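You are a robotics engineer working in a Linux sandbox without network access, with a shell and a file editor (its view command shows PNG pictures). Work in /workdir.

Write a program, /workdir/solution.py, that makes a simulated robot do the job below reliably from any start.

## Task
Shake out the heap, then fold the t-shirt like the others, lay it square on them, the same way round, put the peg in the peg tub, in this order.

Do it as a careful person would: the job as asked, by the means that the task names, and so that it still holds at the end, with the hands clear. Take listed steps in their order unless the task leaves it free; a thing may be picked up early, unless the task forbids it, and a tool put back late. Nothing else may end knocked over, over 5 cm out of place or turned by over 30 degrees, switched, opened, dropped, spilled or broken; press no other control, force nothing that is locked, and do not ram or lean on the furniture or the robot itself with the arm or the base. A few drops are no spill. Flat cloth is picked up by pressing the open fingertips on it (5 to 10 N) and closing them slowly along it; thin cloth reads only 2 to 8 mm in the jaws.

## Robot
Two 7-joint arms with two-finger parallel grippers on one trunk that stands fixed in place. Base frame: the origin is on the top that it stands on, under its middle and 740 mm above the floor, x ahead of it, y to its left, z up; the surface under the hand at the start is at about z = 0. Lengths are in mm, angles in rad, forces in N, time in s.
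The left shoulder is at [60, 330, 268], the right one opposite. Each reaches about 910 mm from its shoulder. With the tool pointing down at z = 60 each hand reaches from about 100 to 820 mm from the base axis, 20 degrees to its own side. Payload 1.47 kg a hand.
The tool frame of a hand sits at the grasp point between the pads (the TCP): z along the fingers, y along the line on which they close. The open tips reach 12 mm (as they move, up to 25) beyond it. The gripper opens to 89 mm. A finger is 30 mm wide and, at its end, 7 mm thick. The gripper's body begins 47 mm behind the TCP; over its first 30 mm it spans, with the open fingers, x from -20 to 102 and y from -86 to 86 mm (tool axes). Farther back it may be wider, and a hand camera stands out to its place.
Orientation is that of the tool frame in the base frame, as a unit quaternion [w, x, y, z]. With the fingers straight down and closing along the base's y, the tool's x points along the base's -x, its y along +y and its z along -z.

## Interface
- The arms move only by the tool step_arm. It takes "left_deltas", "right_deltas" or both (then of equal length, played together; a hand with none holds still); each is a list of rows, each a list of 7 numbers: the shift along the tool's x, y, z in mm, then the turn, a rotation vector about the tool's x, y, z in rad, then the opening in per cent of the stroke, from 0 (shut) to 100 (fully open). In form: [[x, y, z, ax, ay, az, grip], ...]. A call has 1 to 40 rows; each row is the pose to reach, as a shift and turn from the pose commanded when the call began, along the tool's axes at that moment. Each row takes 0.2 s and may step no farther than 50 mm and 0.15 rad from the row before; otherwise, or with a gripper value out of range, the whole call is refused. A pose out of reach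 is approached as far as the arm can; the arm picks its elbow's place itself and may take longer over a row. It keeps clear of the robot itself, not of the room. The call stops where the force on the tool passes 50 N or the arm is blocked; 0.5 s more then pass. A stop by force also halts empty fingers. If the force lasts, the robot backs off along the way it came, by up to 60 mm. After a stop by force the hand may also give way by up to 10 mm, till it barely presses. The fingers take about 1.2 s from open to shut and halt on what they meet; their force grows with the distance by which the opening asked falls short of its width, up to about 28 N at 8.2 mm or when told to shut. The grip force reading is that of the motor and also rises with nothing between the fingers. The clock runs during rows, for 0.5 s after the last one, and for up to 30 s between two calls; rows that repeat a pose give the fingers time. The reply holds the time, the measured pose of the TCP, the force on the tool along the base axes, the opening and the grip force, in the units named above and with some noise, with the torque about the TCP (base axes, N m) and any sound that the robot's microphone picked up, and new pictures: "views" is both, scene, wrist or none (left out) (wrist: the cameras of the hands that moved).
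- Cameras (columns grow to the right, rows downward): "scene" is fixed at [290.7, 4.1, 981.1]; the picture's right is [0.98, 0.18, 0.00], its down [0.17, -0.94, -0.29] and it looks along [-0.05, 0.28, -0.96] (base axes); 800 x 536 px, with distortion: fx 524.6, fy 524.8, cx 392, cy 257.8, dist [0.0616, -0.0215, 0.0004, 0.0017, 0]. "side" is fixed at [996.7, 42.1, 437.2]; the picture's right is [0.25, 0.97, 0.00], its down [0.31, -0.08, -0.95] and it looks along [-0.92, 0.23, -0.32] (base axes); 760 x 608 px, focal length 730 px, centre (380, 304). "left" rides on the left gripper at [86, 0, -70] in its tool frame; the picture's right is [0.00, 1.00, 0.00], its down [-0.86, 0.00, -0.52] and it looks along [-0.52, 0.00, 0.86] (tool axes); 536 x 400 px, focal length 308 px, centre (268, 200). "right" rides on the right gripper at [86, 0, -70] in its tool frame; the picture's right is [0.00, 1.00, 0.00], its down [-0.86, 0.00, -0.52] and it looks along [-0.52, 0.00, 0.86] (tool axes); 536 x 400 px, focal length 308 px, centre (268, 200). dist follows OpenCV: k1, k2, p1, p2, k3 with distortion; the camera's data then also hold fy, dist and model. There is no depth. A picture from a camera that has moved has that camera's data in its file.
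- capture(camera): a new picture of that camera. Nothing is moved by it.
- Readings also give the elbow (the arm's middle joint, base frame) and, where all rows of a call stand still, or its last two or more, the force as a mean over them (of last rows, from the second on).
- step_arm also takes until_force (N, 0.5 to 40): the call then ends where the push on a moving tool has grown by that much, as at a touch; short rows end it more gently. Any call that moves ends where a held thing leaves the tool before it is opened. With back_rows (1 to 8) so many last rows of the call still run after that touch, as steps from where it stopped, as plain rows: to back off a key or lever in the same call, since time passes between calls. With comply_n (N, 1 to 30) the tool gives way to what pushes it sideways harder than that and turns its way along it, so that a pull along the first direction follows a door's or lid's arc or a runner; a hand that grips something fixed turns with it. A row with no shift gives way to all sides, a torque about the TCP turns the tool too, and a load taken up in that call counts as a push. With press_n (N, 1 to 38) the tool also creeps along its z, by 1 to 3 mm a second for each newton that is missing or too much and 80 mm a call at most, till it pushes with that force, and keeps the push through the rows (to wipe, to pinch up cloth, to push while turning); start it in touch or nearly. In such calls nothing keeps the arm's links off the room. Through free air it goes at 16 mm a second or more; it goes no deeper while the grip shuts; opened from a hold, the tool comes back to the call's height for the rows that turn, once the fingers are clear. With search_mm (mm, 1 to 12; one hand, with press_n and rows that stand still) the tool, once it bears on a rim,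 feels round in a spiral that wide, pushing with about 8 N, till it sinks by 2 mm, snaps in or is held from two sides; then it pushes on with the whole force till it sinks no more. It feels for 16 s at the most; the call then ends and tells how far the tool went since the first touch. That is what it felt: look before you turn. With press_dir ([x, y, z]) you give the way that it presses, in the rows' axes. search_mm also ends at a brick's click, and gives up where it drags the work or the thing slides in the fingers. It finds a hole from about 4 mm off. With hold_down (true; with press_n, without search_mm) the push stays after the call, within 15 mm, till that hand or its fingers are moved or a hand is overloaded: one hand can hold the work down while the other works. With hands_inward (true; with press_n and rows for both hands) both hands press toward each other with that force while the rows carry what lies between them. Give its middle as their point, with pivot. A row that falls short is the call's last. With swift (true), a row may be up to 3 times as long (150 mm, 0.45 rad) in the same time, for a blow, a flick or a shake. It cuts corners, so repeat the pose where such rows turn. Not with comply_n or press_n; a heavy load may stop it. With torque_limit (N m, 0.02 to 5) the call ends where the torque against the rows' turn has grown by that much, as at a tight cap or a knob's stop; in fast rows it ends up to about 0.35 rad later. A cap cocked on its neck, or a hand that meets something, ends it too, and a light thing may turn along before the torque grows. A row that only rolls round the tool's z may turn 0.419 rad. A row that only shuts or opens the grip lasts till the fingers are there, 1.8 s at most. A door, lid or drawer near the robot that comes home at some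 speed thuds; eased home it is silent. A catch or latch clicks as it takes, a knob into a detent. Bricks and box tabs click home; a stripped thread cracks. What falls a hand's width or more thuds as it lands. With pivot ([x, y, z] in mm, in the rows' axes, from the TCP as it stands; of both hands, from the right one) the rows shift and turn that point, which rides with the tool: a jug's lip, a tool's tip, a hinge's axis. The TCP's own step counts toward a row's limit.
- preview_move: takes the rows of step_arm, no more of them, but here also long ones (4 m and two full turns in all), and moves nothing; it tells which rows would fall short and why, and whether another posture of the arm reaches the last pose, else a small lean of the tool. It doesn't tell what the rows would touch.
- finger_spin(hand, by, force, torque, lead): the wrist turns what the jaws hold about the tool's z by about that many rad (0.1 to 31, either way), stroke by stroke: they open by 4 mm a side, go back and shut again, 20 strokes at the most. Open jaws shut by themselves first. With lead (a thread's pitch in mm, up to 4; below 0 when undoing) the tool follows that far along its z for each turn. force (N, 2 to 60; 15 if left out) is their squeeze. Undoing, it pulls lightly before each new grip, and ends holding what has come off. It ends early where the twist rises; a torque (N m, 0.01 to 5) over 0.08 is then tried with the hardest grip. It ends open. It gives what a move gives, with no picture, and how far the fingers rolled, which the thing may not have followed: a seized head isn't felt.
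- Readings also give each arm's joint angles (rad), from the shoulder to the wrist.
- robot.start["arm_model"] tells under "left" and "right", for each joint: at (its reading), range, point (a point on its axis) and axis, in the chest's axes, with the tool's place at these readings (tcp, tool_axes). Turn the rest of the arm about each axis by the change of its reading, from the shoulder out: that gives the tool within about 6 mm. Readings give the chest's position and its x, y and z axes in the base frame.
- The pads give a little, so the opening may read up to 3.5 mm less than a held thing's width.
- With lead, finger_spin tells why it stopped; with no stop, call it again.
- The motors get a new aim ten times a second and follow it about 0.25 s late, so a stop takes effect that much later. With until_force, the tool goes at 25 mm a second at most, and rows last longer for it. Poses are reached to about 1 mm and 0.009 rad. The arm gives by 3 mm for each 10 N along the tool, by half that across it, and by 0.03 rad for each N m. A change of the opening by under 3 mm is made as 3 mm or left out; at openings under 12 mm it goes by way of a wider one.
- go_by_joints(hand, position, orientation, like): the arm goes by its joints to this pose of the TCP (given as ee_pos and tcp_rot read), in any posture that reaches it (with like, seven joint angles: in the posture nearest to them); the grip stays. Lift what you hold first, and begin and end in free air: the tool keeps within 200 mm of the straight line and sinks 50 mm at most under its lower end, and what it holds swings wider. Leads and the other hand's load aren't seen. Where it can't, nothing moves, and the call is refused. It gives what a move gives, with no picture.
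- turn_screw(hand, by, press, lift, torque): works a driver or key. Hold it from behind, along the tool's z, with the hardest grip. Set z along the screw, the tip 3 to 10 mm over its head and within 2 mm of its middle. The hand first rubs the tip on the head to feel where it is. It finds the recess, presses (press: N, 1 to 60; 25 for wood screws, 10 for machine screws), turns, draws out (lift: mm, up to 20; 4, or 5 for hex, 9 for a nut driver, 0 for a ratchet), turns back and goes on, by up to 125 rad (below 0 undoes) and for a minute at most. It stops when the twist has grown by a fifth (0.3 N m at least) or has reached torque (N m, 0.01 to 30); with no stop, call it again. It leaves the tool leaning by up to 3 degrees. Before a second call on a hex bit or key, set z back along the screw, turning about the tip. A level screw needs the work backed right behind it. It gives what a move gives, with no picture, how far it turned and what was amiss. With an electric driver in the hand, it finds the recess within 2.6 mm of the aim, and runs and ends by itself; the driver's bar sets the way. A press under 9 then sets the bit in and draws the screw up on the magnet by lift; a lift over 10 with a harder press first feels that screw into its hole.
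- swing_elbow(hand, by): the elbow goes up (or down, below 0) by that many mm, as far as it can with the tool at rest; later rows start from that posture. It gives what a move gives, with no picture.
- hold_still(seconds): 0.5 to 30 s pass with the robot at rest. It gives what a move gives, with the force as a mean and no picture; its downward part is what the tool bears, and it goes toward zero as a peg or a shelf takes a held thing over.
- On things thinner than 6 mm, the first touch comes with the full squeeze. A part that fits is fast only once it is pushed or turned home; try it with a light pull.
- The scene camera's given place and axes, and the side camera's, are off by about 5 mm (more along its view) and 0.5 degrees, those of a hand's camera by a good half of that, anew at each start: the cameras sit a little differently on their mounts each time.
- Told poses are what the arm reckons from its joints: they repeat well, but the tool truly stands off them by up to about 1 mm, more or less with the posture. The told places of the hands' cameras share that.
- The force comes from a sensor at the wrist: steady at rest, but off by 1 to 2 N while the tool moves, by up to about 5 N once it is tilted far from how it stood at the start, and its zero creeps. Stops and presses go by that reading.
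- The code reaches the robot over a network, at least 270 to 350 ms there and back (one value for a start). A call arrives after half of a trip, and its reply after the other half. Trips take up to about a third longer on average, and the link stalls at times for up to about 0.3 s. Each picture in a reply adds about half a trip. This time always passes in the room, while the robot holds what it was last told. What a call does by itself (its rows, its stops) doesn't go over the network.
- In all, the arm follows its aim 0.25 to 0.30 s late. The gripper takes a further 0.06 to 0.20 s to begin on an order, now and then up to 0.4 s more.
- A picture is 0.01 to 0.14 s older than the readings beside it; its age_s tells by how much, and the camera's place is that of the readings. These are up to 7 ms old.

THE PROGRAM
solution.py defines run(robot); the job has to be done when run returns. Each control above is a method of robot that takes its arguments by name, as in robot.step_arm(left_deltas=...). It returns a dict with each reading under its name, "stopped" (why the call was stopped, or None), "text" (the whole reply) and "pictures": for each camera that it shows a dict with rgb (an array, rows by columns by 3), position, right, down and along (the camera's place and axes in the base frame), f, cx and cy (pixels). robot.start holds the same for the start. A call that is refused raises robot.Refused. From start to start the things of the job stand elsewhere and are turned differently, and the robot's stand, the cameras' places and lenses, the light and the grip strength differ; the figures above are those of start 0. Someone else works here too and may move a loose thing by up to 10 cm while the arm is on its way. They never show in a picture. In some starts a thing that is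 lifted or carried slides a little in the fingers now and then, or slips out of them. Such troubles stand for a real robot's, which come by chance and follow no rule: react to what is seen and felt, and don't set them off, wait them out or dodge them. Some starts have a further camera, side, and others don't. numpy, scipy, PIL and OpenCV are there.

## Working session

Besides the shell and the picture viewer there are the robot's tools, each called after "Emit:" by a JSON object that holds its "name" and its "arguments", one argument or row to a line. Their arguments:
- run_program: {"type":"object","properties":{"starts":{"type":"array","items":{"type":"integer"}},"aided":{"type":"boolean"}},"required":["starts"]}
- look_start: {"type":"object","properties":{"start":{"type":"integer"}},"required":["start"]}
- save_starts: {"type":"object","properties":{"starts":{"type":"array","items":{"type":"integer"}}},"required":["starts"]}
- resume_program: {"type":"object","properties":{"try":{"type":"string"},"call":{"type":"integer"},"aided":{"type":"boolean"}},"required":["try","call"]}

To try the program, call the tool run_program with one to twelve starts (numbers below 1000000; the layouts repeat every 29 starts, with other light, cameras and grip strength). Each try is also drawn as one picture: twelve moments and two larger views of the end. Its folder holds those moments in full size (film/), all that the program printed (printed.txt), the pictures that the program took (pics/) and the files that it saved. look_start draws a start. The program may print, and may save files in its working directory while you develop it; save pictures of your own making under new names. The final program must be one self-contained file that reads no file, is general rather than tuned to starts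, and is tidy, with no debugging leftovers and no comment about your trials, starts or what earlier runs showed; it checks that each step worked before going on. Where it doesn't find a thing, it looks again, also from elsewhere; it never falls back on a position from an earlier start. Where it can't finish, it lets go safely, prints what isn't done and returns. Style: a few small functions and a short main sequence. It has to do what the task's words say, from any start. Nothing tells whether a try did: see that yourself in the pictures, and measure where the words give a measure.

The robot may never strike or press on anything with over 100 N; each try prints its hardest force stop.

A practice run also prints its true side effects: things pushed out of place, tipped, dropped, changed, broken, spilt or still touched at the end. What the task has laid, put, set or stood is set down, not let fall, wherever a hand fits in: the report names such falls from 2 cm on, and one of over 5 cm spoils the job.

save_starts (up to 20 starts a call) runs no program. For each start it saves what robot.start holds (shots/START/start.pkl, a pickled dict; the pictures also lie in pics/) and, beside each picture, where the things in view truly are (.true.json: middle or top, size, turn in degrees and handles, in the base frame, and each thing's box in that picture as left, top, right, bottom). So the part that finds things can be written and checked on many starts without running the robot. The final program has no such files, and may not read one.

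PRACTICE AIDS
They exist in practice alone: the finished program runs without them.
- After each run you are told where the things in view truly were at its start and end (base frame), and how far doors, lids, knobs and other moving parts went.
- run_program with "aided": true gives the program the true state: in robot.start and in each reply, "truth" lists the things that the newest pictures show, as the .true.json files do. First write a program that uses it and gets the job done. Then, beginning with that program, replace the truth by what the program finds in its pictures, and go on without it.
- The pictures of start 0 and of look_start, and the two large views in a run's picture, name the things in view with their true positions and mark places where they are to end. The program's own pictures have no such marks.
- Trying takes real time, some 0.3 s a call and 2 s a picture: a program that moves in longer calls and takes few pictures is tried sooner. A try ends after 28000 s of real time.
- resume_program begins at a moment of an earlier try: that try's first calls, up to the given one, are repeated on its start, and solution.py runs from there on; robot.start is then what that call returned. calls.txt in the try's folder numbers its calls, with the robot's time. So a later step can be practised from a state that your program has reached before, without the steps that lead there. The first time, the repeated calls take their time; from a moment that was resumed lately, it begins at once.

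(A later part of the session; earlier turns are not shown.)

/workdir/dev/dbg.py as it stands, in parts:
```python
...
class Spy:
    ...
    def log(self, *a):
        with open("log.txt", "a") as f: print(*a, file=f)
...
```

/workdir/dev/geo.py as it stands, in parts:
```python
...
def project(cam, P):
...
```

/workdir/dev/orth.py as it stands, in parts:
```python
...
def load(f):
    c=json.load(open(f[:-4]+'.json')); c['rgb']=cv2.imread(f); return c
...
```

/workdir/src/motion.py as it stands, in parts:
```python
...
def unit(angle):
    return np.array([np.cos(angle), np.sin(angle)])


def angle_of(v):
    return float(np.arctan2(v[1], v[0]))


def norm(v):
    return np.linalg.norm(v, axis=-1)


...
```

Emit:
{"name": "run_program", "arguments": {
  "starts": [4,11,16,12,6,23,15,1],
  "aided": true
}}

```text
start 4: the program ran to its end; ended at 51 s after 26 calls; force stops 0; side effects: none; picture: runs/013_start4/film.png
truly, at the start (base frame, mm): yellow t-shirt middle [292.0, 148.0, 32.0], its own corners (two of the hem, then the upper outer ends) [[237.0, 112.0, 2.0], [276.0, 127.0, 2.0], [371.0, 98.0, 4.0], [256.0, 240.0, 1.0]], the middle of its top edge [372.0, 193.0, 9.0], 25% lying open; peg middle [384.0, 469.0, 8.0], turned 72.0 degrees; peg tub top [189.0, 532.0, 4.0], turned 90.0 degrees; folded teal t-shirt middle [283.0, -124.0, 30.0], turned 59.0 degrees; folded pink t-shirt middle [275.0, -123.0, 10.0], turned 57.0 degrees; peg tub middle [189.0, 532.0, 25.0], turned 90.0 degrees
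truly, at the end (base frame, mm): yellow t-shirt middle [292.0, 148.0, 32.0], its own corners (two of the hem, then the upper outer ends) [[237.0, 112.0, 2.0], [276.0, 127.0, 2.0], [371.0, 98.0, 4.0], [256.0, 240.0, 1.0]], the middle of its top edge [372.0, 193.0, 9.0], 25% lying open; peg middle [384.0, 469.0, 8.0], turned 72.0 degrees; peg tub top [189.0, 532.0, 4.0], turned 90.0 degrees; peg tub middle [189.0, 532.0, 25.0], turned 90.0 degrees; folded teal t-shirt middle [283.0, -124.0, 30.0], turned 59.0 degrees; folded pink t-shirt middle [275.0, -123.0, 10.0], turned 57.0 degrees; washing basket middle [-90.0, 621.0, 38.0], turned -12.0 degrees

start 11: the program ran to its end; ended at 48 s after 25 calls; force stops 0; side effects: none; picture: runs/013_start11/film.png
truly, at the start (base frame, mm): yellow t-shirt middle [108.0, 152.0, 32.0], its own corners (two of the hem, then the upper outer ends) [[163.0, 188.0, 2.0], [123.0, 173.0, 2.0], [29.0, 202.0, 4.0], [144.0, 60.0, 1.0]], the middle of its top edge [28.0, 107.0, 9.0], 25% lying open; peg middle [25.0, -212.0, 8.0], turned 134.0 degrees; peg tub top [180.0, -141.0, 4.0], turned -61.0 degrees; peg tub middle [180.0, -141.0, 25.0], turned -61.0 degrees; washing basket middle [449.0, -409.0, 38.0], turned -174.0 degrees
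truly, at the end (base frame, mm): yellow t-shirt middle [108.0, 152.0, 32.0], its own corners (two of the hem, then the upper outer ends) [[163.0, 188.0, 2.0], [123.0, 173.0, 2.0], [29.0, 202.0, 4.0], [144.0, 60.0, 1.0]], the middle of its top edge [28.0, 107.0, 9.0], 25% lying open; peg middle [25.0, -212.0, 8.0], turned 134.0 degrees; peg tub top [180.0, -141.0, 4.0], turned -61.0 degrees; peg tub middle [180.0, -141.0, 25.0], turned -61.0 degrees; washing basket middle [449.0, -409.0, 38.0], turned -174.0 degrees; folded teal t-shirt middle [94.0, 513.0, 30.0], turned -86.0 degrees
FAIL 20 None  other arm; short by 39.0 mm and 0.07 rad)
right joints allow a turn about the tool's z of: [0.0, 0.0]
chest position: [0.1, 0.0, 268.0]
chest axes: [[1.0, 0.0, 0.0], [0.0, 1.0, 0.0], [0.0, 0.0, 1.0]]

start 16: the program ran to its end; ended at 49 s after 25 calls; force stops 0; side effects: none; picture: runs/013_start16/film.png
truly, at the start (base frame, mm): yellow t-shirt middle [158.0, 152.0, 32.0], its own corners (two of the hem, then the upper outer ends) [[213.0, 188.0, 2.0], [173.0, 173.0, 2.0], [79.0, 202.0, 4.0], [194.0, 60.0, 1.0]], the middle of its top edge [78.0, 107.0, 9.0], 25% lying open; peg middle [53.0, -221.0, 8.0], turned -154.0 degrees; peg tub top [222.0, -170.0, 4.0], turned -50.0 degrees; peg tub middle [222.0, -170.0, 25.0], turned -50.0 degrees; washing basket middle [491.0, -327.0, 38.0], turned -177.0 degrees
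truly, at the end (base frame, mm): yellow t-shirt middle [158.0, 152.0, 32.0], its own corners (two of the hem, then the upper outer ends) [[213.0, 188.0, 2.0], [173.0, 173.0, 2.0], [79.0, 202.0, 4.0], [194.0, 60.0, 1.0]], the middle of its top edge [78.0, 107.0, 9.0], 25% lying open; peg middle [53.0, -221.0, 8.0], turned -154.0 degrees; peg tub top [222.0, -170.0, 4.0], turned -50.0 degrees; peg tub middle [222.0, -170.0, 25.0], turned -50.0 degrees; washing basket middle [491.0, -327.0, 38.0], turned -177.0 degrees; folded teal t-shirt middle [137.0, 531.0, 30.0], turned -98.0 degrees; folded pink t-shirt middle [146.0, 526.0, 10.0], turned -101.0 degrees
FAIL 20 None short by 27.0 mm and 0.052 rad)
right joints allow a turn about the tool's z of: [0.0, -0.524]
chest position: [-0.3, 0.1, 268.0]
chest axes: [[1.0, 0.0001, 0.0], [-0.0001, 1.0, 0.0], [0.0, 0.0, 1.0]]

start 12: the program ran to its end; ended at 43 s after 24 calls; force stops 0; side effects: none; picture: runs/013_start12/film.png
truly, at the start (base frame, mm): yellow t-shirt middle [428.0, 22.0, 32.0], its own corners (two of the hem, then the upper outer ends) [[483.0, 58.0, 2.0], [444.0, 43.0, 2.0], [349.0, 71.0, 4.0], [464.0, -70.0, 1.0]], the middle of its top edge [348.0, -23.0, 9.0], 25% lying open; peg middle [557.0, 339.0, 8.0], turned -150.0 degrees; peg tub top [431.0, 300.0, 4.0], turned 75.0 degrees; peg tub middle [431.0, 300.0, 25.0], turned 75.0 degrees; washing basket middle [197.0, 538.0, 38.0], turned -11.0 degrees
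truly, at the end (base frame, mm): yellow t-shirt middle [428.0, 22.0, 32.0], its own corners (two of the hem, then the upper outer ends) [[483.0, 58.0, 2.0], [444.0, 43.0, 2.0], [349.0, 71.0, 4.0], [464.0, -70.0, 1.0]], the middle of its top edge [348.0, -23.0, 9.0], 25% lying open; peg middle [557.0, 339.0, 8.0], turned -150.0 degrees; peg tub top [431.0, 300.0, 4.0], turned 75.0 degrees; peg tub middle [431.0, 300.0, 25.0], turned 75.0 degrees; folded teal t-shirt middle [489.0, -303.0, 30.0], turned 113.0 degrees; folded pink t-shirt middle [483.0, -315.0, 10.0], turned 110.0 degrees; washing basket middle [197.0, 538.0, 38.0], turned -11.0 degrees
no folded teal t-shirt

start 6: the program ran to its end; ended at 52 s after 26 calls; force stops 0; side effects: none; picture: runs/013_start6/film.png
truly, at the start (base frame, mm): yellow t-shirt middle [328.0, 122.0, 32.0], its own corners (two of the hem, then the upper outer ends) [[383.0, 158.0, 2.0], [344.0, 143.0, 2.0], [249.0, 171.0, 4.0], [364.0, 30.0, 1.0]], the middle of its top edge [248.0, 77.0, 9.0], 25% lying open; peg middle [480.0, 417.0, 8.0], turned -108.0 degrees; peg tub top [285.0, 461.0, 4.0], turned 66.0 degrees; peg tub middle [285.0, 461.0, 25.0], turned 66.0 degrees; folded teal t-shirt middle [333.0, -168.0, 30.0], turned 54.0 degrees; folded pink t-shirt middle [325.0, -170.0, 10.0], turned 52.0 degrees
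truly, at the end (base frame, mm): yellow t-shirt middle [328.0, 122.0, 32.0], its own corners (two of the hem, then the upper outer ends) [[383.0, 158.0, 2.0], [344.0, 143.0, 2.0], [249.0, 171.0, 4.0], [364.0, 30.0, 1.0]], the middle of its top edge [248.0, 77.0, 9.0], 25% lying open; peg middle [480.0, 417.0, 8.0], turned -108.0 degrees; peg tub top [285.0, 461.0, 4.0], turned 66.0 degrees; peg tub middle [285.0, 461.0, 25.0], turned 66.0 degrees; folded teal t-shirt middle [333.0, -168.0, 30.0], turned 54.0 degrees; folded pink t-shirt middle [325.0, -170.0, 10.0], turned 52.0 degrees; washing basket middle [8.0, 584.0, 38.0], turned -21.0 degrees

start 23: the program ran to its end; ended at 48 s after 26 calls; force stops 0; side effects: none; picture: runs/013_start23/film.png
truly, at the start (base frame, mm): yellow t-shirt middle [392.0, 148.0, 32.0], its own corners (two of the hem, then the upper outer ends) [[337.0, 112.0, 2.0], [376.0, 127.0, 2.0], [471.0, 98.0, 4.0], [356.0, 240.0, 1.0]], the middle of its top edge [472.0, 193.0, 9.0], 25% lying open; peg middle [481.0, 534.0, 8.0], turned 50.0 degrees; peg tub top [325.0, 501.0, 4.0], turned 88.0 degrees; peg tub middle [325.0, 501.0, 25.0], turned 88.0 degrees; folded teal t-shirt middle [417.0, -110.0, 30.0], turned 94.0 degrees; folded pink t-shirt middle [407.0, -116.0, 10.0], turned 91.0 degrees
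truly, at the end (base frame, mm): yellow t-shirt middle [392.0, 148.0, 32.0], its own corners (two of the hem, then the upper outer ends) [[337.0, 112.0, 2.0], [376.0, 127.0, 2.0], [471.0, 98.0, 4.0], [356.0, 240.0, 1.0]], the middle of its top edge [472.0, 193.0, 9.0], 25% lying open; peg middle [481.0, 534.0, 8.0], turned 50.0 degrees; peg tub top [325.0, 501.0, 4.0], turned 88.0 degrees; peg tub middle [325.0, 501.0, 25.0], turned 88.0 degrees; folded teal t-shirt middle [417.0, -110.0, 30.0], turned 94.0 degrees; folded pink t-shirt middle [407.0, -116.0, 10.0], turned 91.0 degrees; washing basket middle [50.0, 648.0, 38.0], turned -13.0 degrees

start 15: the program ran to its end; ended at 50 s after 26 calls; force stops 0; side effects: none; picture: runs/013_start15/film.png
truly, at the start (base frame, mm): yellow t-shirt middle [378.0, 172.0, 32.0], its own corners (two of the hem, then the upper outer ends) [[433.0, 208.0, 2.0], [394.0, 193.0, 2.0], [299.0, 221.0, 4.0], [414.0, 80.0, 1.0]], the middle of its top edge [298.0, 127.0, 9.0], 25% lying open; peg middle [521.0, 507.0, 8.0], turned 63.0 degrees; peg tub top [395.0, 536.0, 4.0], turned 175.0 degrees; peg tub middle [395.0, 536.0, 25.0], turned 175.0 degrees; folded teal t-shirt middle [388.0, -134.0, 30.0], turned 66.0 degrees; folded pink t-shirt middle [380.0, -131.0, 10.0], turned 63.0 degrees; washing basket middle [132.0, 583.0, 38.0], turned 21.0 degrees
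truly, at the end (base frame, mm): yellow t-shirt middle [378.0, 172.0, 32.0], its own corners (two of the hem, then the upper outer ends) [[433.0, 208.0, 2.0], [394.0, 193.0, 2.0], [299.0, 221.0, 4.0], [414.0, 80.0, 1.0]], the middle of its top edge [298.0, 127.0, 9.0], 25% lying open; peg middle [521.0, 507.0, 8.0], turned 63.0 degrees; peg tub top [395.0, 536.0, 4.0], turned 175.0 degrees; peg tub middle [395.0, 536.0, 25.0], turned 175.0 degrees; washing basket middle [132.0, 583.0, 38.0], turned 21.0 degrees; folded teal t-shirt middle [388.0, -134.0, 30.0], turned 66.0 degrees; folded pink t-shirt middle [380.0, -131.0, 10.0], turned 63.0 degrees

start 1: the program ran to its end; ended at 51 s after 26 calls; force stops 0; side effects: none; picture: runs/013_start1/film.png
truly, at the start (base frame, mm): yellow t-shirt middle [342.0, 98.0, 32.0], its own corners (two of the hem, then the upper outer ends) [[287.0, 62.0, 2.0], [326.0, 77.0, 2.0], [421.0, 49.0, 4.0], [306.0, 190.0, 1.0]], the middle of its top edge [422.0, 143.0, 9.0], 25% lying open; peg middle [413.0, 447.0, 8.0], turned -132.0 degrees; peg tub top [250.0, 490.0, 4.0], turned 91.0 degrees; peg tub middle [250.0, 490.0, 25.0], turned 91.0 degrees; folded teal t-shirt middle [366.0, -183.0, 30.0], turned 72.0 degrees; folded pink t-shirt middle [357.0, -177.0, 10.0], turned 69.0 degrees
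truly, at the end (base frame, mm): yellow t-shirt middle [342.0, 98.0, 32.0], its own corners (two of the hem, then the upper outer ends) [[287.0, 62.0, 2.0], [326.0, 77.0, 2.0], [421.0, 49.0, 4.0], [306.0, 190.0, 1.0]], the middle of its top edge [422.0, 143.0, 9.0], 25% lying open; peg middle [413.0, 447.0, 8.0], turned -132.0 degrees; peg tub top [250.0, 490.0, 4.0], turned 91.0 degrees; peg tub middle [250.0, 490.0, 25.0], turned 91.0 degrees; folded teal t-shirt middle [366.0, -183.0, 30.0], turned 72.0 degrees; folded pink t-shirt middle [357.0, -177.0, 10.0], turned 69.0 degrees; washing basket middle [0.0, 598.0, 38.0], turned -12.0 degrees
```

```bash
cd /workdir && cat > dev/pk.py <<'E'
import sys,pickle,cv2,numpy as np
# pk.py out cols h files(.pkl/.png)
out,cols,h=sys.argv[1],int(sys.argv[2]),int(sys.argv[3]); ims=[]
for f in sys.argv[4:]:
    im=pickle.load(open(f,'rb'))['rgb'][:,:,::-1].copy() if f.endswith('pkl') else cv2.imread(f)
    im=cv2.resize(im,(int(h*1.34),h),interpolation=cv2.INTER_AREA); cv2.putText(im,f.split('start')[-1][:-4],(4,16),0,0.5,(0,0,255),1); ims.append(im)
while len(ims)%cols: ims.append(0*ims[0])
cv2.imwrite(out,np.vstack([np.hstack(ims[i:i+cols]) for i in range(0,len(ims),cols)]),[cv2.IMWRITE_JPEG_QUALITY,90])
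E
python3 dev/pk.py v/a.jpg 6 240 runs/013_start{4,11}/{o_left,i_left,i_right,o_right,o_scene,pile,h0,h1,h2,h3,h4,peg}.pkl; grep -E "^(h[0-4]|pile|peg|tub)" runs/013_start{4,11}/log.txt; grep -E "^20 " runs/013_start11/log.txt | cut -c1-600
```

```text
runs/013_start4/log.txt:h0 right 7.853981633974483 [256.24, 183.76, 282.26, -0.79, -0.23, 0.23, 100.0]
runs/013_start4/log.txt:h1 right 3.8939722884189876 [354.07, 180.28, 303.53, -0.39, -0.02, 0.01, 100.0]
runs/013_start4/log.txt:h2 right 11.758747183057547 [237.28, 233.28, 297.86, 0.79, -0.06, -0.06, 100.0]
runs/013_start4/log.txt:h3 right 11.80538212268444 [177.16, 87.25, 290.01, 1.96, 0.08, -0.18, 100.0]
runs/013_start4/log.txt:h4 right 0.023660209292881706 [296.55, -2.99, 272.41, 1.96, 0.25, -0.59, 100.0]
runs/013_start4/log.txt:pile right 0.003381653141136809 [302.35, -170.73, 222.26, 1.96, 0.13, -0.3, 100.0]
runs/013_start4/log.txt:peg left 0.11315296524084362 [384.0, 418.42, 222.26, 1.57, -0.0, -0.33, 100.0]
runs/013_start4/log.txt:tub left 27.83964471886752 [255.82, 465.18, 214.63, 2.36, 0.37, -0.37, 100.0]
runs/013_start11/log.txt:h0 right 39.25557125476545 [143.76, 116.24, 282.26, 2.36, 0.23, -0.23, 100.0]
runs/013_start11/log.txt:h1 right 0.01220421955405726 [262.71, 137.29, 273.56, 2.36, 0.4, -0.4, 100.0]
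runs/013_start11/log.txt:h2 right 3.9271215227754253 [168.75, 266.84, 290.01, 2.75, 0.18, -0.08, 100.0]
runs/013_start11/log.txt:h3 right 40.01697949336187 [154.1, 74.92, 278.74, 2.75, 0.38, -0.16, 100.0]
runs/013_start11/log.txt:h4 right 0.023123592833824702 [139.87, -1.2, 276.59, 2.75, 0.43, -0.18, 100.0]
runs/013_start11/log.txt:pile right 35.3220341061114 [130.16, 425.69, 214.63, 1.96, 0.2, -0.49, 100.0]
runs/013_start11/log.txt:peg right 36.37168539002718 [112.31, -175.84, 214.63, 3.53, 0.49, 0.2, 100.0]
runs/013_start11/log.txt:tub right 0.020920380010371886 [226.73, -121.65, 222.26, 3.53, 0.3, 0.13, 100.0]
20 step_arm 40.8 wall 39 l[411, 380, 315] F[0.1, -0.1, 0.2] w88.7 q[0.0, -0.4, -0.1, 2.2, -0.0, 1.4, 1.5] ez556 r[143, 223, 265] F[0.4, 1.2, 1.2] w88.7 q[0.8, 0.1, 0.5, 1.9, 0.4, 0.9, -1.2] ez554 ['right hand out of reach, approached as far as the arm can: row 7 (row 7: the arm would meet the other arm; short by 39.0 mm and 0.07 rad)'] [[163, 188, 2], [123, 173, 2], [29, 202, 4], [144, 60, 1]] open 0.25 top 109.0
```

View /workdir/v/a.jpg

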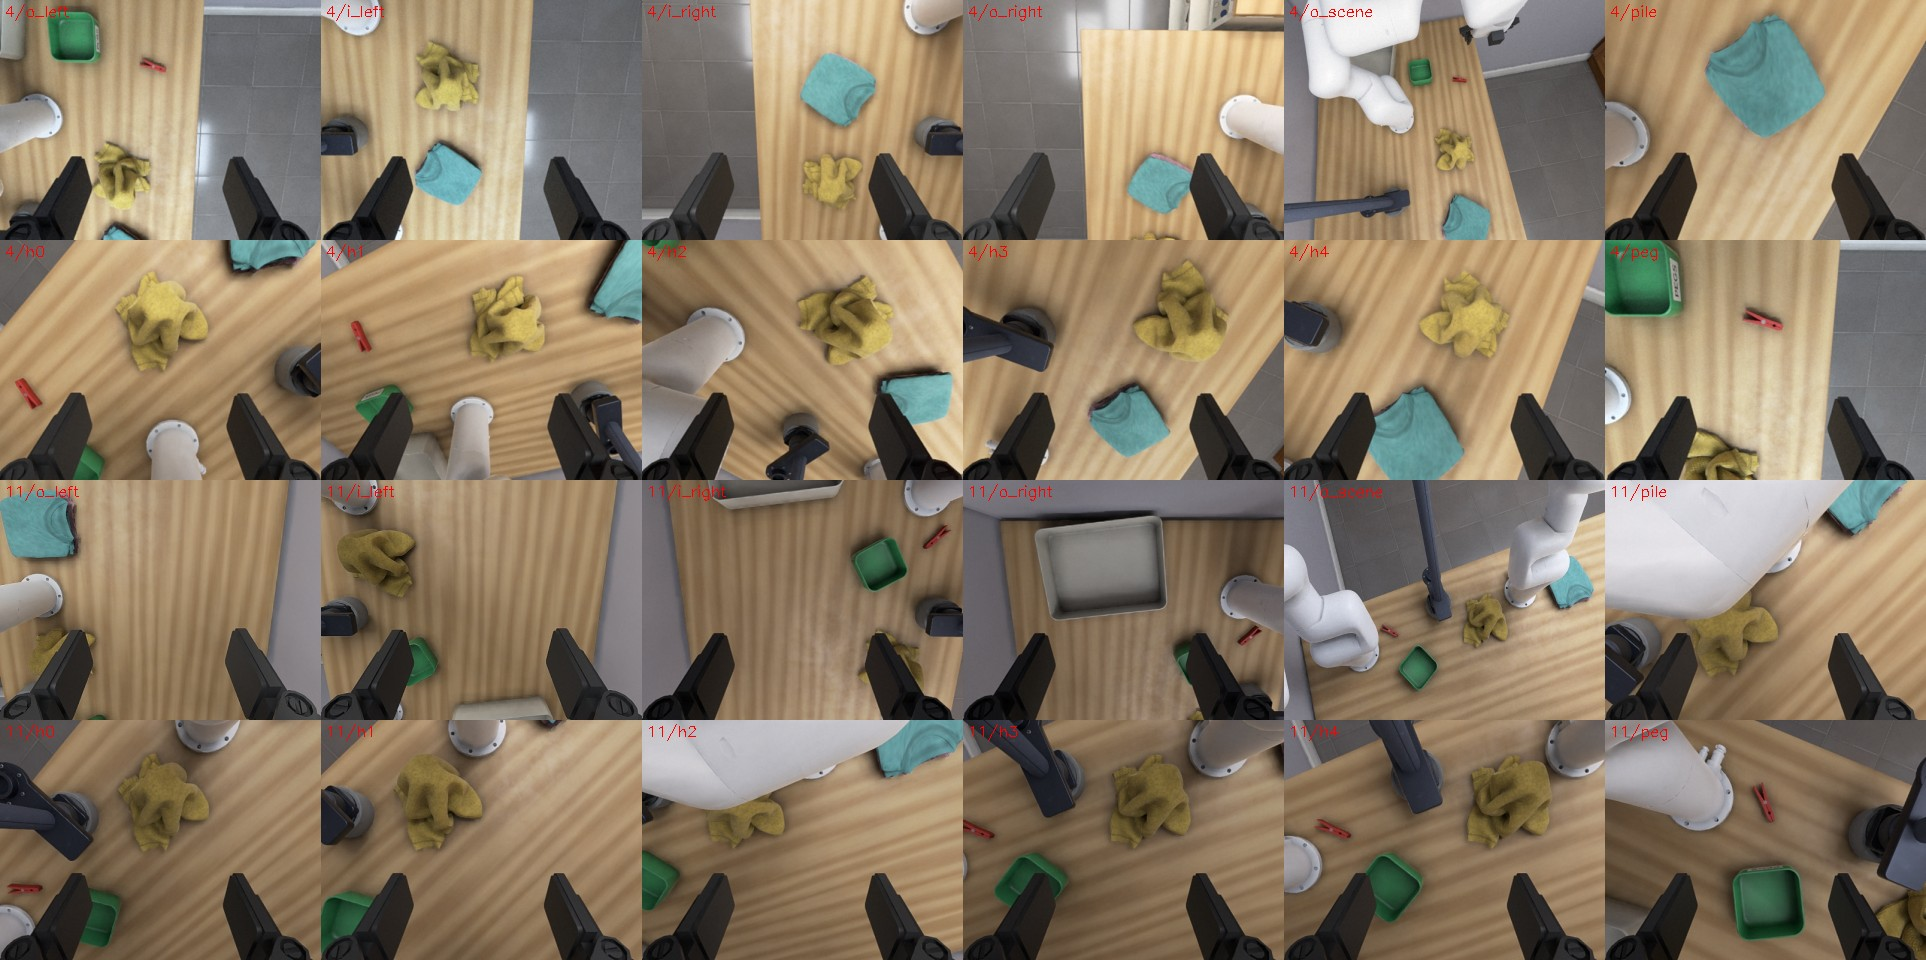

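```bash
cd /workdir && cat > dev/c1.py <<'E'
import sys,pickle,glob,json,cv2,numpy as np
sys.path.insert(0,'dev'); from geo import project
def chroma(rgb):
    l=np.log(cv2.GaussianBlur(rgb.astype(np.float32),(0,0),.8)+4); return np.dstack([l[...,1]-l[...,0],l[...,2]-l[...,1],l[...,1]])
out={}
for s in range(29):
  st=pickle.load(open(f'shots/{s}/start.pkl','rb'))
  for cam in ('scene','side','left','right'):
    p=st['pictures'][cam]; T=json.load(open(f'shots/{s}/pics/000_{cam}.true.json')); T=[v for v in T.values() if isinstance(v,list)][0]
    c=chroma(p['rgb']); w=(c[...,0]<-.05)&(c[...,0]>-.5)&(c[...,1]<-.2)&(c[...,1]>-.8)&(c[...,2]>4)
    if w.mean()<.1: continue
    ref=np.median(c[w],0); out.setdefault('ref',[]).append(ref); out.setdefault('wood5',[]).append(np.percentile(c[w]-ref,2,0));out.setdefault('wood95',[]).append(np.percentile(c[w]-ref,98,0))
    for t in T:
        if 'box' not in t or 'centre' not in t: continue
        P=np.array(t['centre'],float)
        if 'teal' in t['name']: P[2]=40
        if t['name']=='peg': P[:2]+=18*np.array([-np.sin(np.radians(t['yaw'])),np.cos(np.radians(t['yaw']))])
        u,v=project(p,P).astype(int)
        if 0<=v<c.shape[0] and 0<=u<c.shape[1]: out.setdefault(t['name'],[]).append(c[v,u]-ref)
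np.set_printoptions(precision=2,suppress=True)
for k,v in out.items(): print(k,len(v),*np.percentile(v,[5,25,50,75,95],0))
E
python3 dev/c1.py
```

```text
ref 116 [-0.22 -0.34  4.77] [-0.18 -0.32  4.9 ] [-0.17 -0.3   4.98] [-0.15 -0.28  5.06] [-0.13 -0.25  5.19]
wood5 116 [-0.28 -0.39 -1.05] [-0.26 -0.37 -0.92] [-0.06 -0.34 -0.71] [-0.04 -0.32 -0.55] [-0.04 -0.27 -0.42]
wood95 116 [0.04 0.04 0.21] [0.05 0.05 0.25] [0.06 0.07 0.28] [0.07 0.09 0.33] [0.08 0.11 0.4 ]
yellow t-shirt 79 [-0.1  -0.51 -0.65] [-0.01 -0.33 -0.37] [ 0.02 -0.31 -0.  ] [ 0.04 -0.28  0.16] [ 0.06 -0.22  0.25]
peg 93 [-1.   -0.06 -2.03] [-0.84  0.03 -1.35] [-0.73  0.1  -1.09] [-0.51  0.2  -0.71] [-0.22  0.26 -0.45]
folded teal t-shirt 32 [0.15 0.28 0.13] [0.55 0.29 0.2 ] [0.58 0.3  0.24] [0.59 0.31 0.29] [0.61 0.32 0.6 ]
folded pink t-shirt 25 [0.22 0.28 0.08] [0.57 0.29 0.16] [0.58 0.31 0.22] [0.59 0.31 0.29] [0.6  0.32 0.33]
peg tub 75 [ 0.61 -0.15 -0.41] [ 0.78 -0.13 -0.26] [ 0.85 -0.11 -0.15] [ 0.92 -0.07 -0.08] [1.01 0.03 0.05]
washing basket 10 [ 0.13  0.23 -0.14] [0.16 0.24 0.02] [0.16 0.25 0.07] [0.16 0.25 0.17] [0.17 0.26 0.32]
```

```bash
cd /workdir && cat > src/vision.py <<'E'


# ---------------------------------------------------------------- pictures

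CELL = 1.5
ORIGIN = np.array([-120.0, -720.0])
GRID = ORIGIN + CELL * np.moveaxis(np.mgrid[:630, :960], 0, -1)


def cells(xy):
    """Indices into a map of the table."""
    index = np.round((xy - ORIGIN) / CELL).astype(int)
    return tuple(np.moveaxis(np.clip(index, 0, np.array(GRID.shape[:2]) - 1), -1, 0))


def colours(picture):
    """Per pixel: green against red, blue against green and brightness, as logarithms."""
    r, g, b = np.moveaxis(np.log(cv2.GaussianBlur(picture["rgb"].astype(np.float32), (0, 0), 0.6) + 4), -1, 0)
    return np.dstack([g - r, b - g, g])


def wood_colour(picture):
    c = colours(picture)
    return np.median(c[(abs(c[..., 0] + 0.27) < 0.22) & (abs(c[..., 1] + 0.45) < 0.3) & (c[..., 2] > 4)], axis=0)


class Sight:
    """A picture, as maps of the table."""

    def __init__(self, picture, wood):
        self.picture, self.colours = picture, (colours(picture) - wood).astype(np.float32)

    def at(self, xy, z):
        """The colours seen at these places of the plane at height z; NaN outside the picture."""
        c = self.picture
        ray = np.dstack([xy, np.full(xy.shape[:2], z)]) - c["position"]
        depth = np.maximum(ray @ c["along"], 1)
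        x, y = ray @ c["right"] / depth, ray @ c["down"] / depth
        k1, k2, p1, p2, k3 = c.get("dist", np.zeros(5))
        r2 = np.minimum(x * x + y * y, 1.5)
        gain = 1 + r2 * (k1 + r2 * (k2 + r2 * k3))
        u = c["cx"] - 0.5 + c["f"] * (x * gain + 2 * p1 * x * y + p2 * (r2 + 2 * x * x))
        v = c["cy"] - 0.5 + c.get("fy", c["f"]) * (y * gain + 2 * p2 * x * y + p1 * (r2 + 2 * y * y))
        return cv2.remap(self.colours, u.astype(np.float32), v.astype(np.float32), cv2.INTER_LINEAR,
                         borderValue=(np.nan,) * 3)

    def mask(self, kind, z):
        a, b, light = np.moveaxis(self.at(GRID, z), -1, 0)
        yellow = 1.6 * a - b
        return {"table": (abs(a) < 0.3) & (yellow > -0.1) & (b < 0.15) & (light > -1.3),
                "shirt": (abs(a) < 0.3) & (yellow > 0.19),
                "pile": (a > 0.38) & (b > 0.12) & (light > -1.3),
                "tub": (a > 0.45) & (b < 0.1),
                "peg": (a < -0.33) & (b > -0.2)}[kind]


def largest(mask):
    """The largest patch of a mask, without specks or holes."""
    labels, count = ndimage.label(ndimage.binary_opening(mask, np.ones((3, 3))))
    if not count:
        return np.zeros_like(mask)
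    return ndimage.binary_fill_holes(labels == 1 + np.argmax(np.bincount(labels.ravel())[1:]))


def area(mask):
    return mask.sum() * CELL ** 2


def outline(mask):
    """Points a millimetre apart round a patch, counter-clockwise."""
    ring = max(cv2.findContours(mask.astype(np.uint8), cv2.RETR_EXTERNAL, cv2.CHAIN_APPROX_NONE)[0], key=len)
    ring = ndimage.gaussian_filter1d(ORIGIN + CELL * ring[:, 0, ::-1], 1, axis=0, mode="wrap")
    along = np.append(0, np.cumsum(norm(np.diff(ring, axis=0, append=ring[:1]))))
    return np.stack([np.interp(np.arange(along[-1]), along[:-1], c, period=along[-1]) for c in ring.T], -1)


def turning(ring, reach):
    """How sharply the outline turns at each point, between chords of that length."""
    ahead, behind = (np.roll(ring, -reach, 0) - ring) @ [1, 1j], (ring - np.roll(ring, reach, 0)) @ [1, 1j]
    return np.angle(ahead / behind)
E
cat > dev/lib.py <<'E'
import pickle,glob,json,sys,re
for f in ('motion','vision'): exec(open(f'/workdir/src/{f}.py').read())
def P(f): return pickle.load(open(f,'rb'))
def rgbmap(p,z=2,G=None):
    s=Sight(p,0); s.colours=p['rgb'][:,:,::-1].astype(np.float32); return np.nan_to_num(s.at(GRID if G is None else G,z)).astype(np.uint8)
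class Canvas:
    def __init__(s,p,c,half,res=.8,z=2):
        s.c,s.half,s.res=np.array(c,float),half,res; n=int(2*half/res)
        G=s.c+half-res*np.moveaxis(np.mgrid[:n,:n],0,-1); s.im=rgbmap(p,z,G).copy()
    def px(s,xy): return np.round((s.c+s.half-np.asarray(xy))/s.res).astype(np.int32)[...,::-1]
    def line(s,pts,col=(255,0,0),closed=True): cv2.polylines(s.im,[np.ascontiguousarray(s.px(pts))],closed,col,1)
    def dot(s,xy,col=(0,0,255),t='',r=3): q=tuple(int(v) for v in s.px(xy)); cv2.circle(s.im,q,r,col,-1); cv2.putText(s.im,t,(q[0]+4,q[1]),0,.42,col,1)
    def text(s,t,row=0): cv2.putText(s.im,t,(3,14+15*row),0,.45,(0,0,255),1)
def sheet(ims,cols,out='/workdir/v/a.jpg'):
    ims=[getattr(i,'im',i) for i in ims]
    while len(ims)%cols: ims.append(0*ims[0])
    cv2.imwrite(out,np.vstack([np.hstack(ims[i:i+cols]) for i in range(0,len(ims),cols)]),[cv2.IMWRITE_JPEG_QUALITY,90])
def truth0(s):
    T={}
    for cam in ('scene','side','left','right'):
        for t in [v for v in json.load(open(f'/workdir/shots/{s%29}/pics/000_{cam}.true.json')).values() if isinstance(v,list)][0]:
            if 'centre' in t: T[t['name']]=t
    return T
E
cat > dev/t1.py <<'E'
exec(open('dev/lib.py').read())
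ims=[]
for s in (4,6,16,23):
    d=f'runs/013_start{s}/'; T=truth0(s)['yellow t-shirt']; c=T['centre'][:2]
    w=wood_colour(P(d+'i_right.pkl')); M=[]
    for k in range(6):
        p=P(d+f'h{k%5}.pkl'); C=Canvas(p,c,135,.85); m=largest(Sight(p,w).mask('shirt',3)) if k<5 else largest(np.all(M,0)); M.append(m)
        if m.any():
            r=outline(m); C.line(r); t=turning(r,10)
            for i in np.flatnonzero((t==ndimage.maximum_filter1d(t,21,mode='wrap'))&(t>.6)): C.dot(r[i],t='%d'%np.degrees(t[i]))
        for q in T['own_corners'][2:]: C.dot(q[:2],(255,0,255))
        ims.append(C)
sheet(ims,6)
E
python3 dev/t1.py
```

```text
(no output)
```

View /workdir/v/a.jpg

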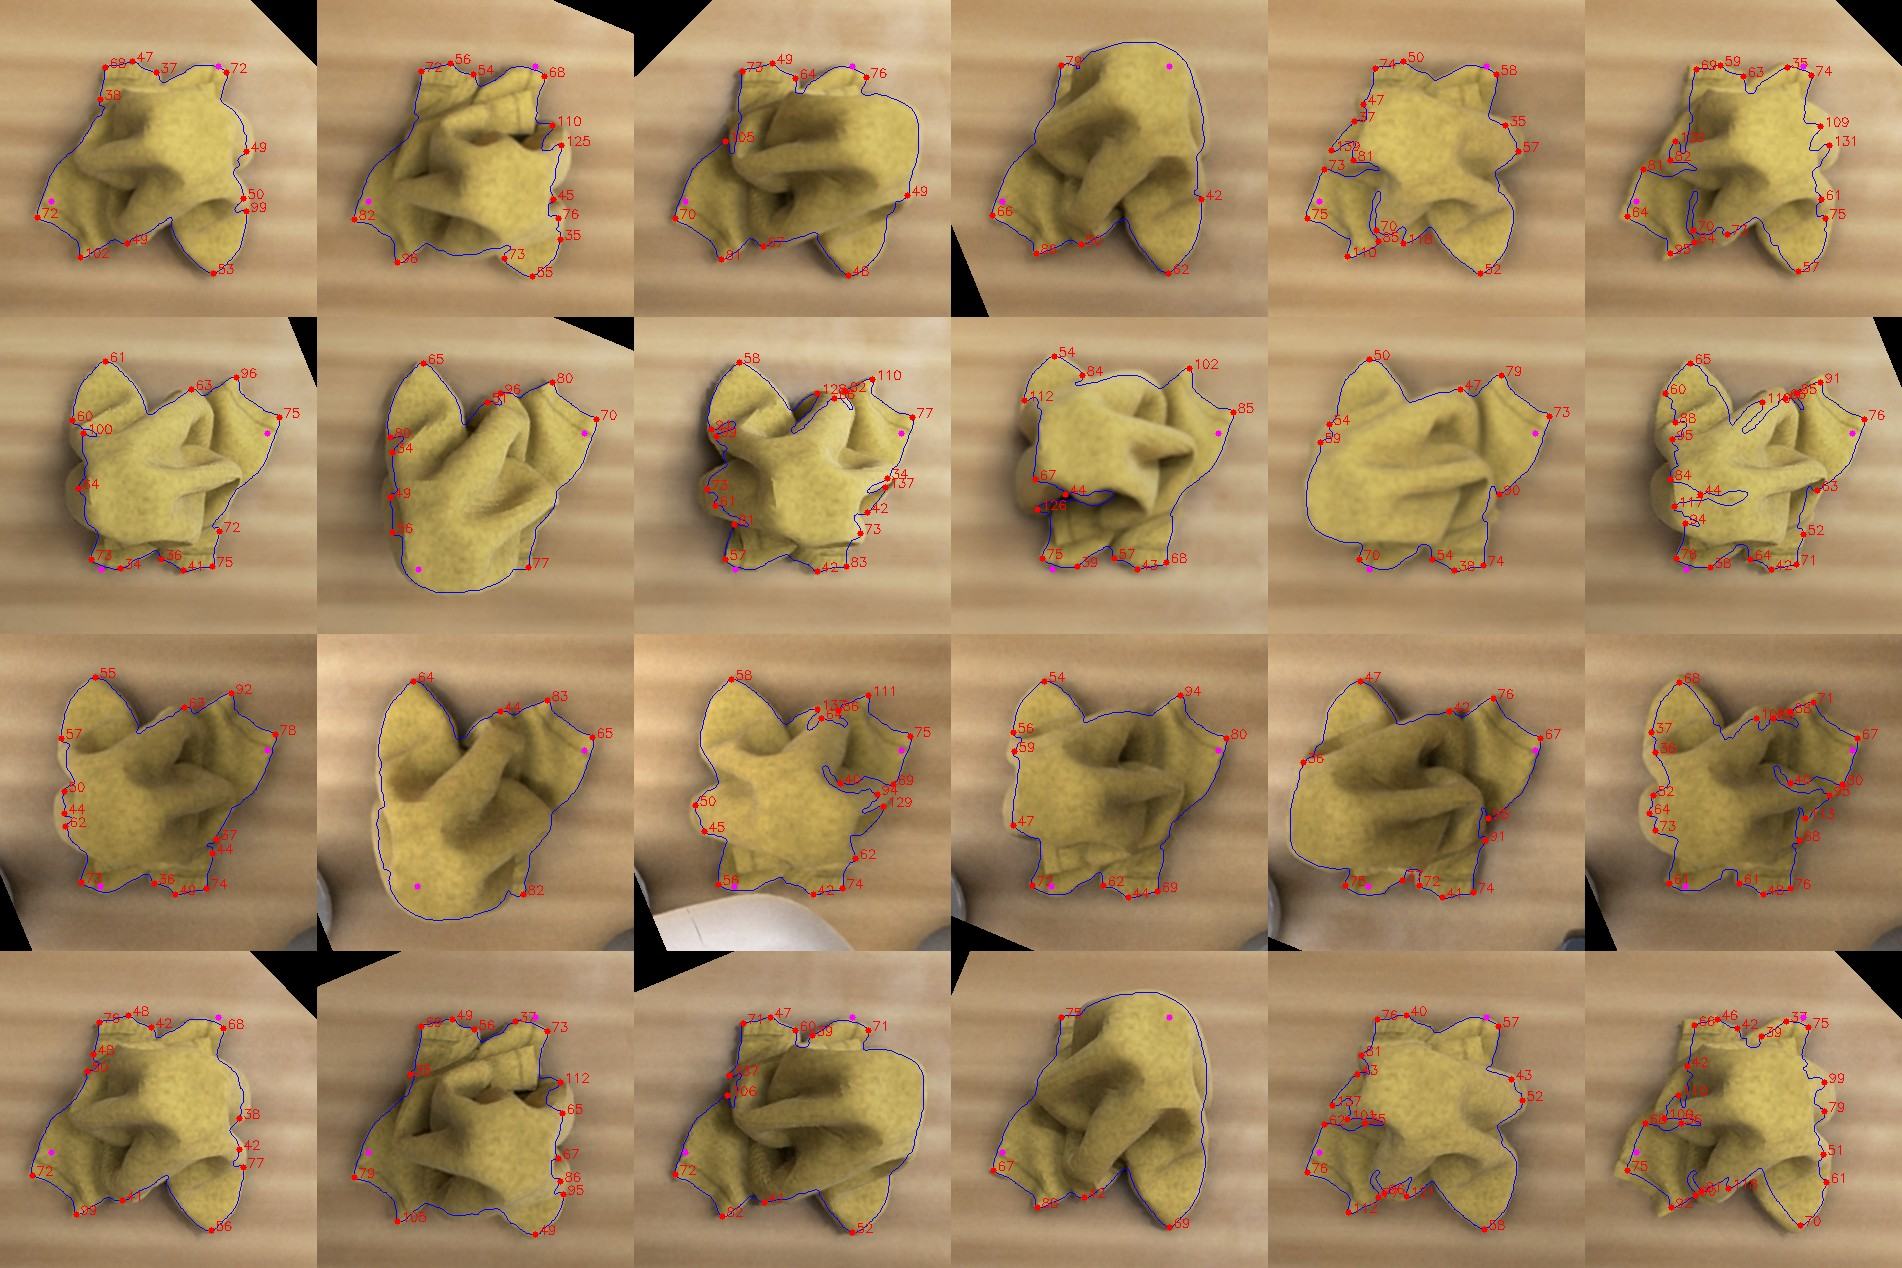

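```bash
cd /workdir && sed -i 's/(yellow > 0.19)/(yellow > 0.14)/' src/vision.py && sed -i 's/labels, count = ndimage.label(ndimage.binary_opening(mask, np.ones((3, 3))))/labels, count = ndimage.label(ndimage.binary_opening(mask, np.ones((3, 3))))/' src/vision.py && cat > dev/t2.py <<'E'
exec(open('dev/lib.py').read())
from scipy.spatial import cKDTree
def tips(masks,reach=8):
    masks=[ndimage.binary_closing(m,iterations=3) for m in masks]
    ring=outline(largest(np.sum(masks,0)>=len(masks)-1))
    votes=[]
    for m in masks:
        r=outline(m); t=turning(r,reach)
        votes.append((np.clip(t,0,1.4)*(norm(ring[:,None]-r)<7)).max(1))
    s=ndimage.gaussian_filter1d(np.mean(np.sort(votes,0)[1:],0),3,mode='wrap')
    own=ndimage.gaussian_filter1d(turning(ring,12),1,mode='wrap')
    keep=(own==ndimage.maximum_filter1d(own,25,mode='wrap'))&(own>.5)
    return ring,ring[keep],s[keep]
ims=[]
for s in (4,6,16,23,11,12,15,1):
    d=f'runs/013_start{s}/'; T=truth0(s)['yellow t-shirt']; c=T['centre'][:2]
    w=wood_colour(P(d+'i_right.pkl')); ps=[P(d+f'h{k}.pkl') for k in range(5)]
    M=[largest(Sight(p,w).mask('shirt',3)) for p in ps]
    C=Canvas(ps[0],c,135,.6); ring,pts,sc=tips(M[1:]); C.line(ring)
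    for q,v in zip(pts,sc): C.dot(q,t='%d'%np.degrees(v))
    S=norm(pts[:,None]-pts)+60*(sc[:,None]+sc)
    o=np.argsort(-np.triu(S).ravel())[:4]; i,j=np.unravel_index(o,S.shape)
    for k in range(4): C.line(pts[[i[k],j[k]]],(0,255,0) if k==0 else (200,200,200)); C.text('%d'%S[i[k],j[k]],k)
    for q in T['own_corners'][2:]: C.dot(q[:2],(255,0,255))
    ims.append(C)
sheet(ims,4)
E
python3 dev/t2.py
```

```text
(no output)
```

View /workdir/v/a.jpg

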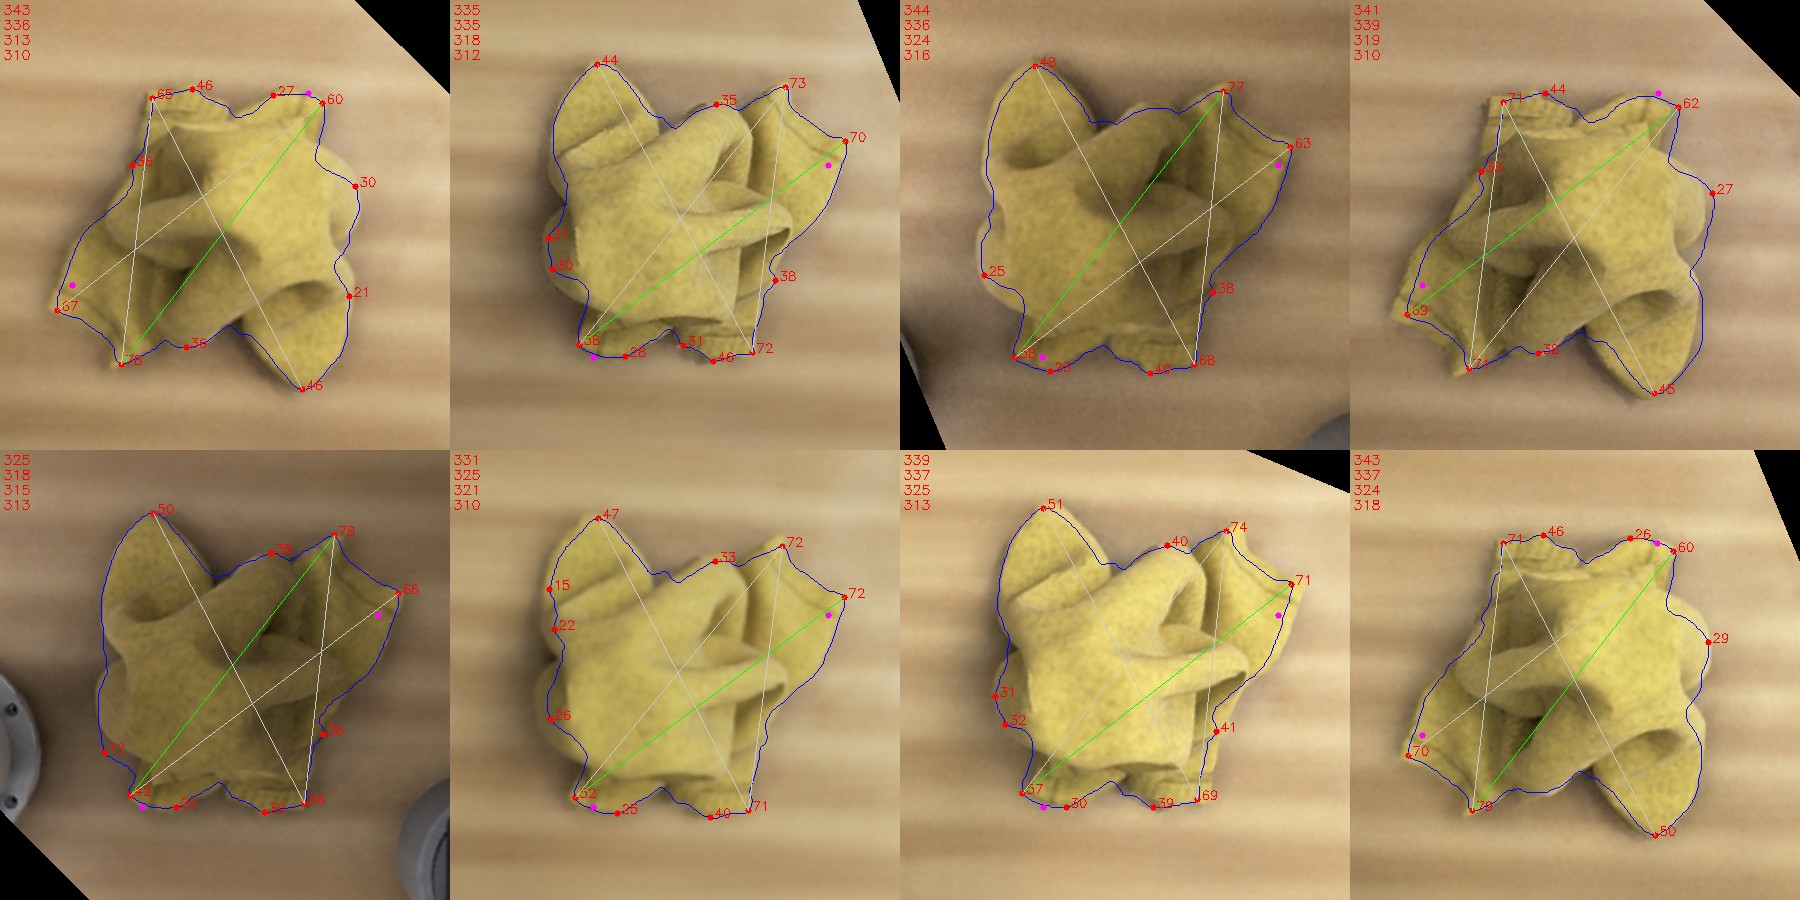

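```bash
cd /workdir && cat >> src/vision.py <<'E'


def corners(ring, reach):
    turn = turning(ring, reach)
    return np.flatnonzero((turn == ndimage.maximum_filter1d(turn, 25, mode="wrap")) & (turn > 0.5))


class Frame:
    """A place on the table with a direction: coordinates are (along it, to its left)."""

    def __init__(self, origin, angle):
        self.origin, self.angle = np.array(origin, float), angle
        self.axes = np.array([unit(angle), unit(angle + np.pi / 2)])

    def world(self, local):
        return self.origin + np.asarray(local, float) @ self.axes

    def local(self, xy):
        return (xy - self.origin) @ self.axes.T


def rectangle(mask):
    """The frame and the size of the rectangle that a patch fills, by its straight sides."""
    ring = outline(mask)
    angle = np.angle(np.sum(((np.roll(ring, -20, 0) - ring) @ [1, 1j]) ** 4)) / 4
    low, high = np.percentile(Frame((0, 0), angle).local(ring), [4, 96], axis=0)
    return Frame(Frame((0, 0), angle).world((low + high) / 2), angle), high - low
E
cat > dev/t3.py <<'E'
exec(open('dev/lib.py').read())
def L(f):
    c=json.load(open(f[:-4]+'.json')); c={k:(np.array(v) if isinstance(v,list) else v) for k,v in c.items() if v is not None}; c['rgb']=cv2.imread(f)[:,:,::-1]; return c
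def find_hem(mask):
    ring=outline(mask); square=abs(turning(ring,45)-np.pi/2); best=(np.inf,None,None)
    found=corners(ring,14)
    for i in found:
        for j in found:
            edge=np.roll(ring,-i,0)[:(j-i)%len(ring)+1]; span=norm(edge[-1]-edge[0])
            if 200<span<285:
                off=abs(Frame(edge[0],angle_of(edge[-1]-edge[0])).local(edge)[:,1]).max()
                cost=off+abs(span-245)/3+30*min(square[i],square[j])+10*max(square[i],square[j])
                best=min(best,(cost,i,j))
    return best[0],ring[[best[1] or 0,best[2] or 0]]
ims=[]
for s in (0,2,4,6,19):
  fs=sorted(glob.glob(f'runs/012_start{s}/pics/0[1-9]*_right.png')); w=wood_colour(L(fs[0]))
  for f in fs:
    p=L(f); S=Sight(p,w); m=largest(S.mask('shirt',3)); C=Canvas(p,GRID[m].mean(0),225,1.2); C.line(outline(m))
    cost,h=find_hem(m); [C.dot(q) for q in h]; C.text('%s cost %.0f span %.0f area %.0f'%(s,cost,norm(h[0]-h[1]),area(m)))
    F=Frame(h.mean(0),angle_of(h[1]-h[0])+np.pi/2); l=F.local(GRID[m]); C.text('L %.0f  sl %.0f %.0f'%(l[:,0].max(),l[:,1].min(),l[:,1].max()),1)
    C.text(' '.join('%.0f'%np.ptp(l[abs(l[:,0]-v)<2,1]) for v in (30,70,110,150)),2)
    ims.append(C)
sheet(ims[::2]+ims[1::2],5)
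E
python3 dev/t3.py
```

```text
(no output)
```

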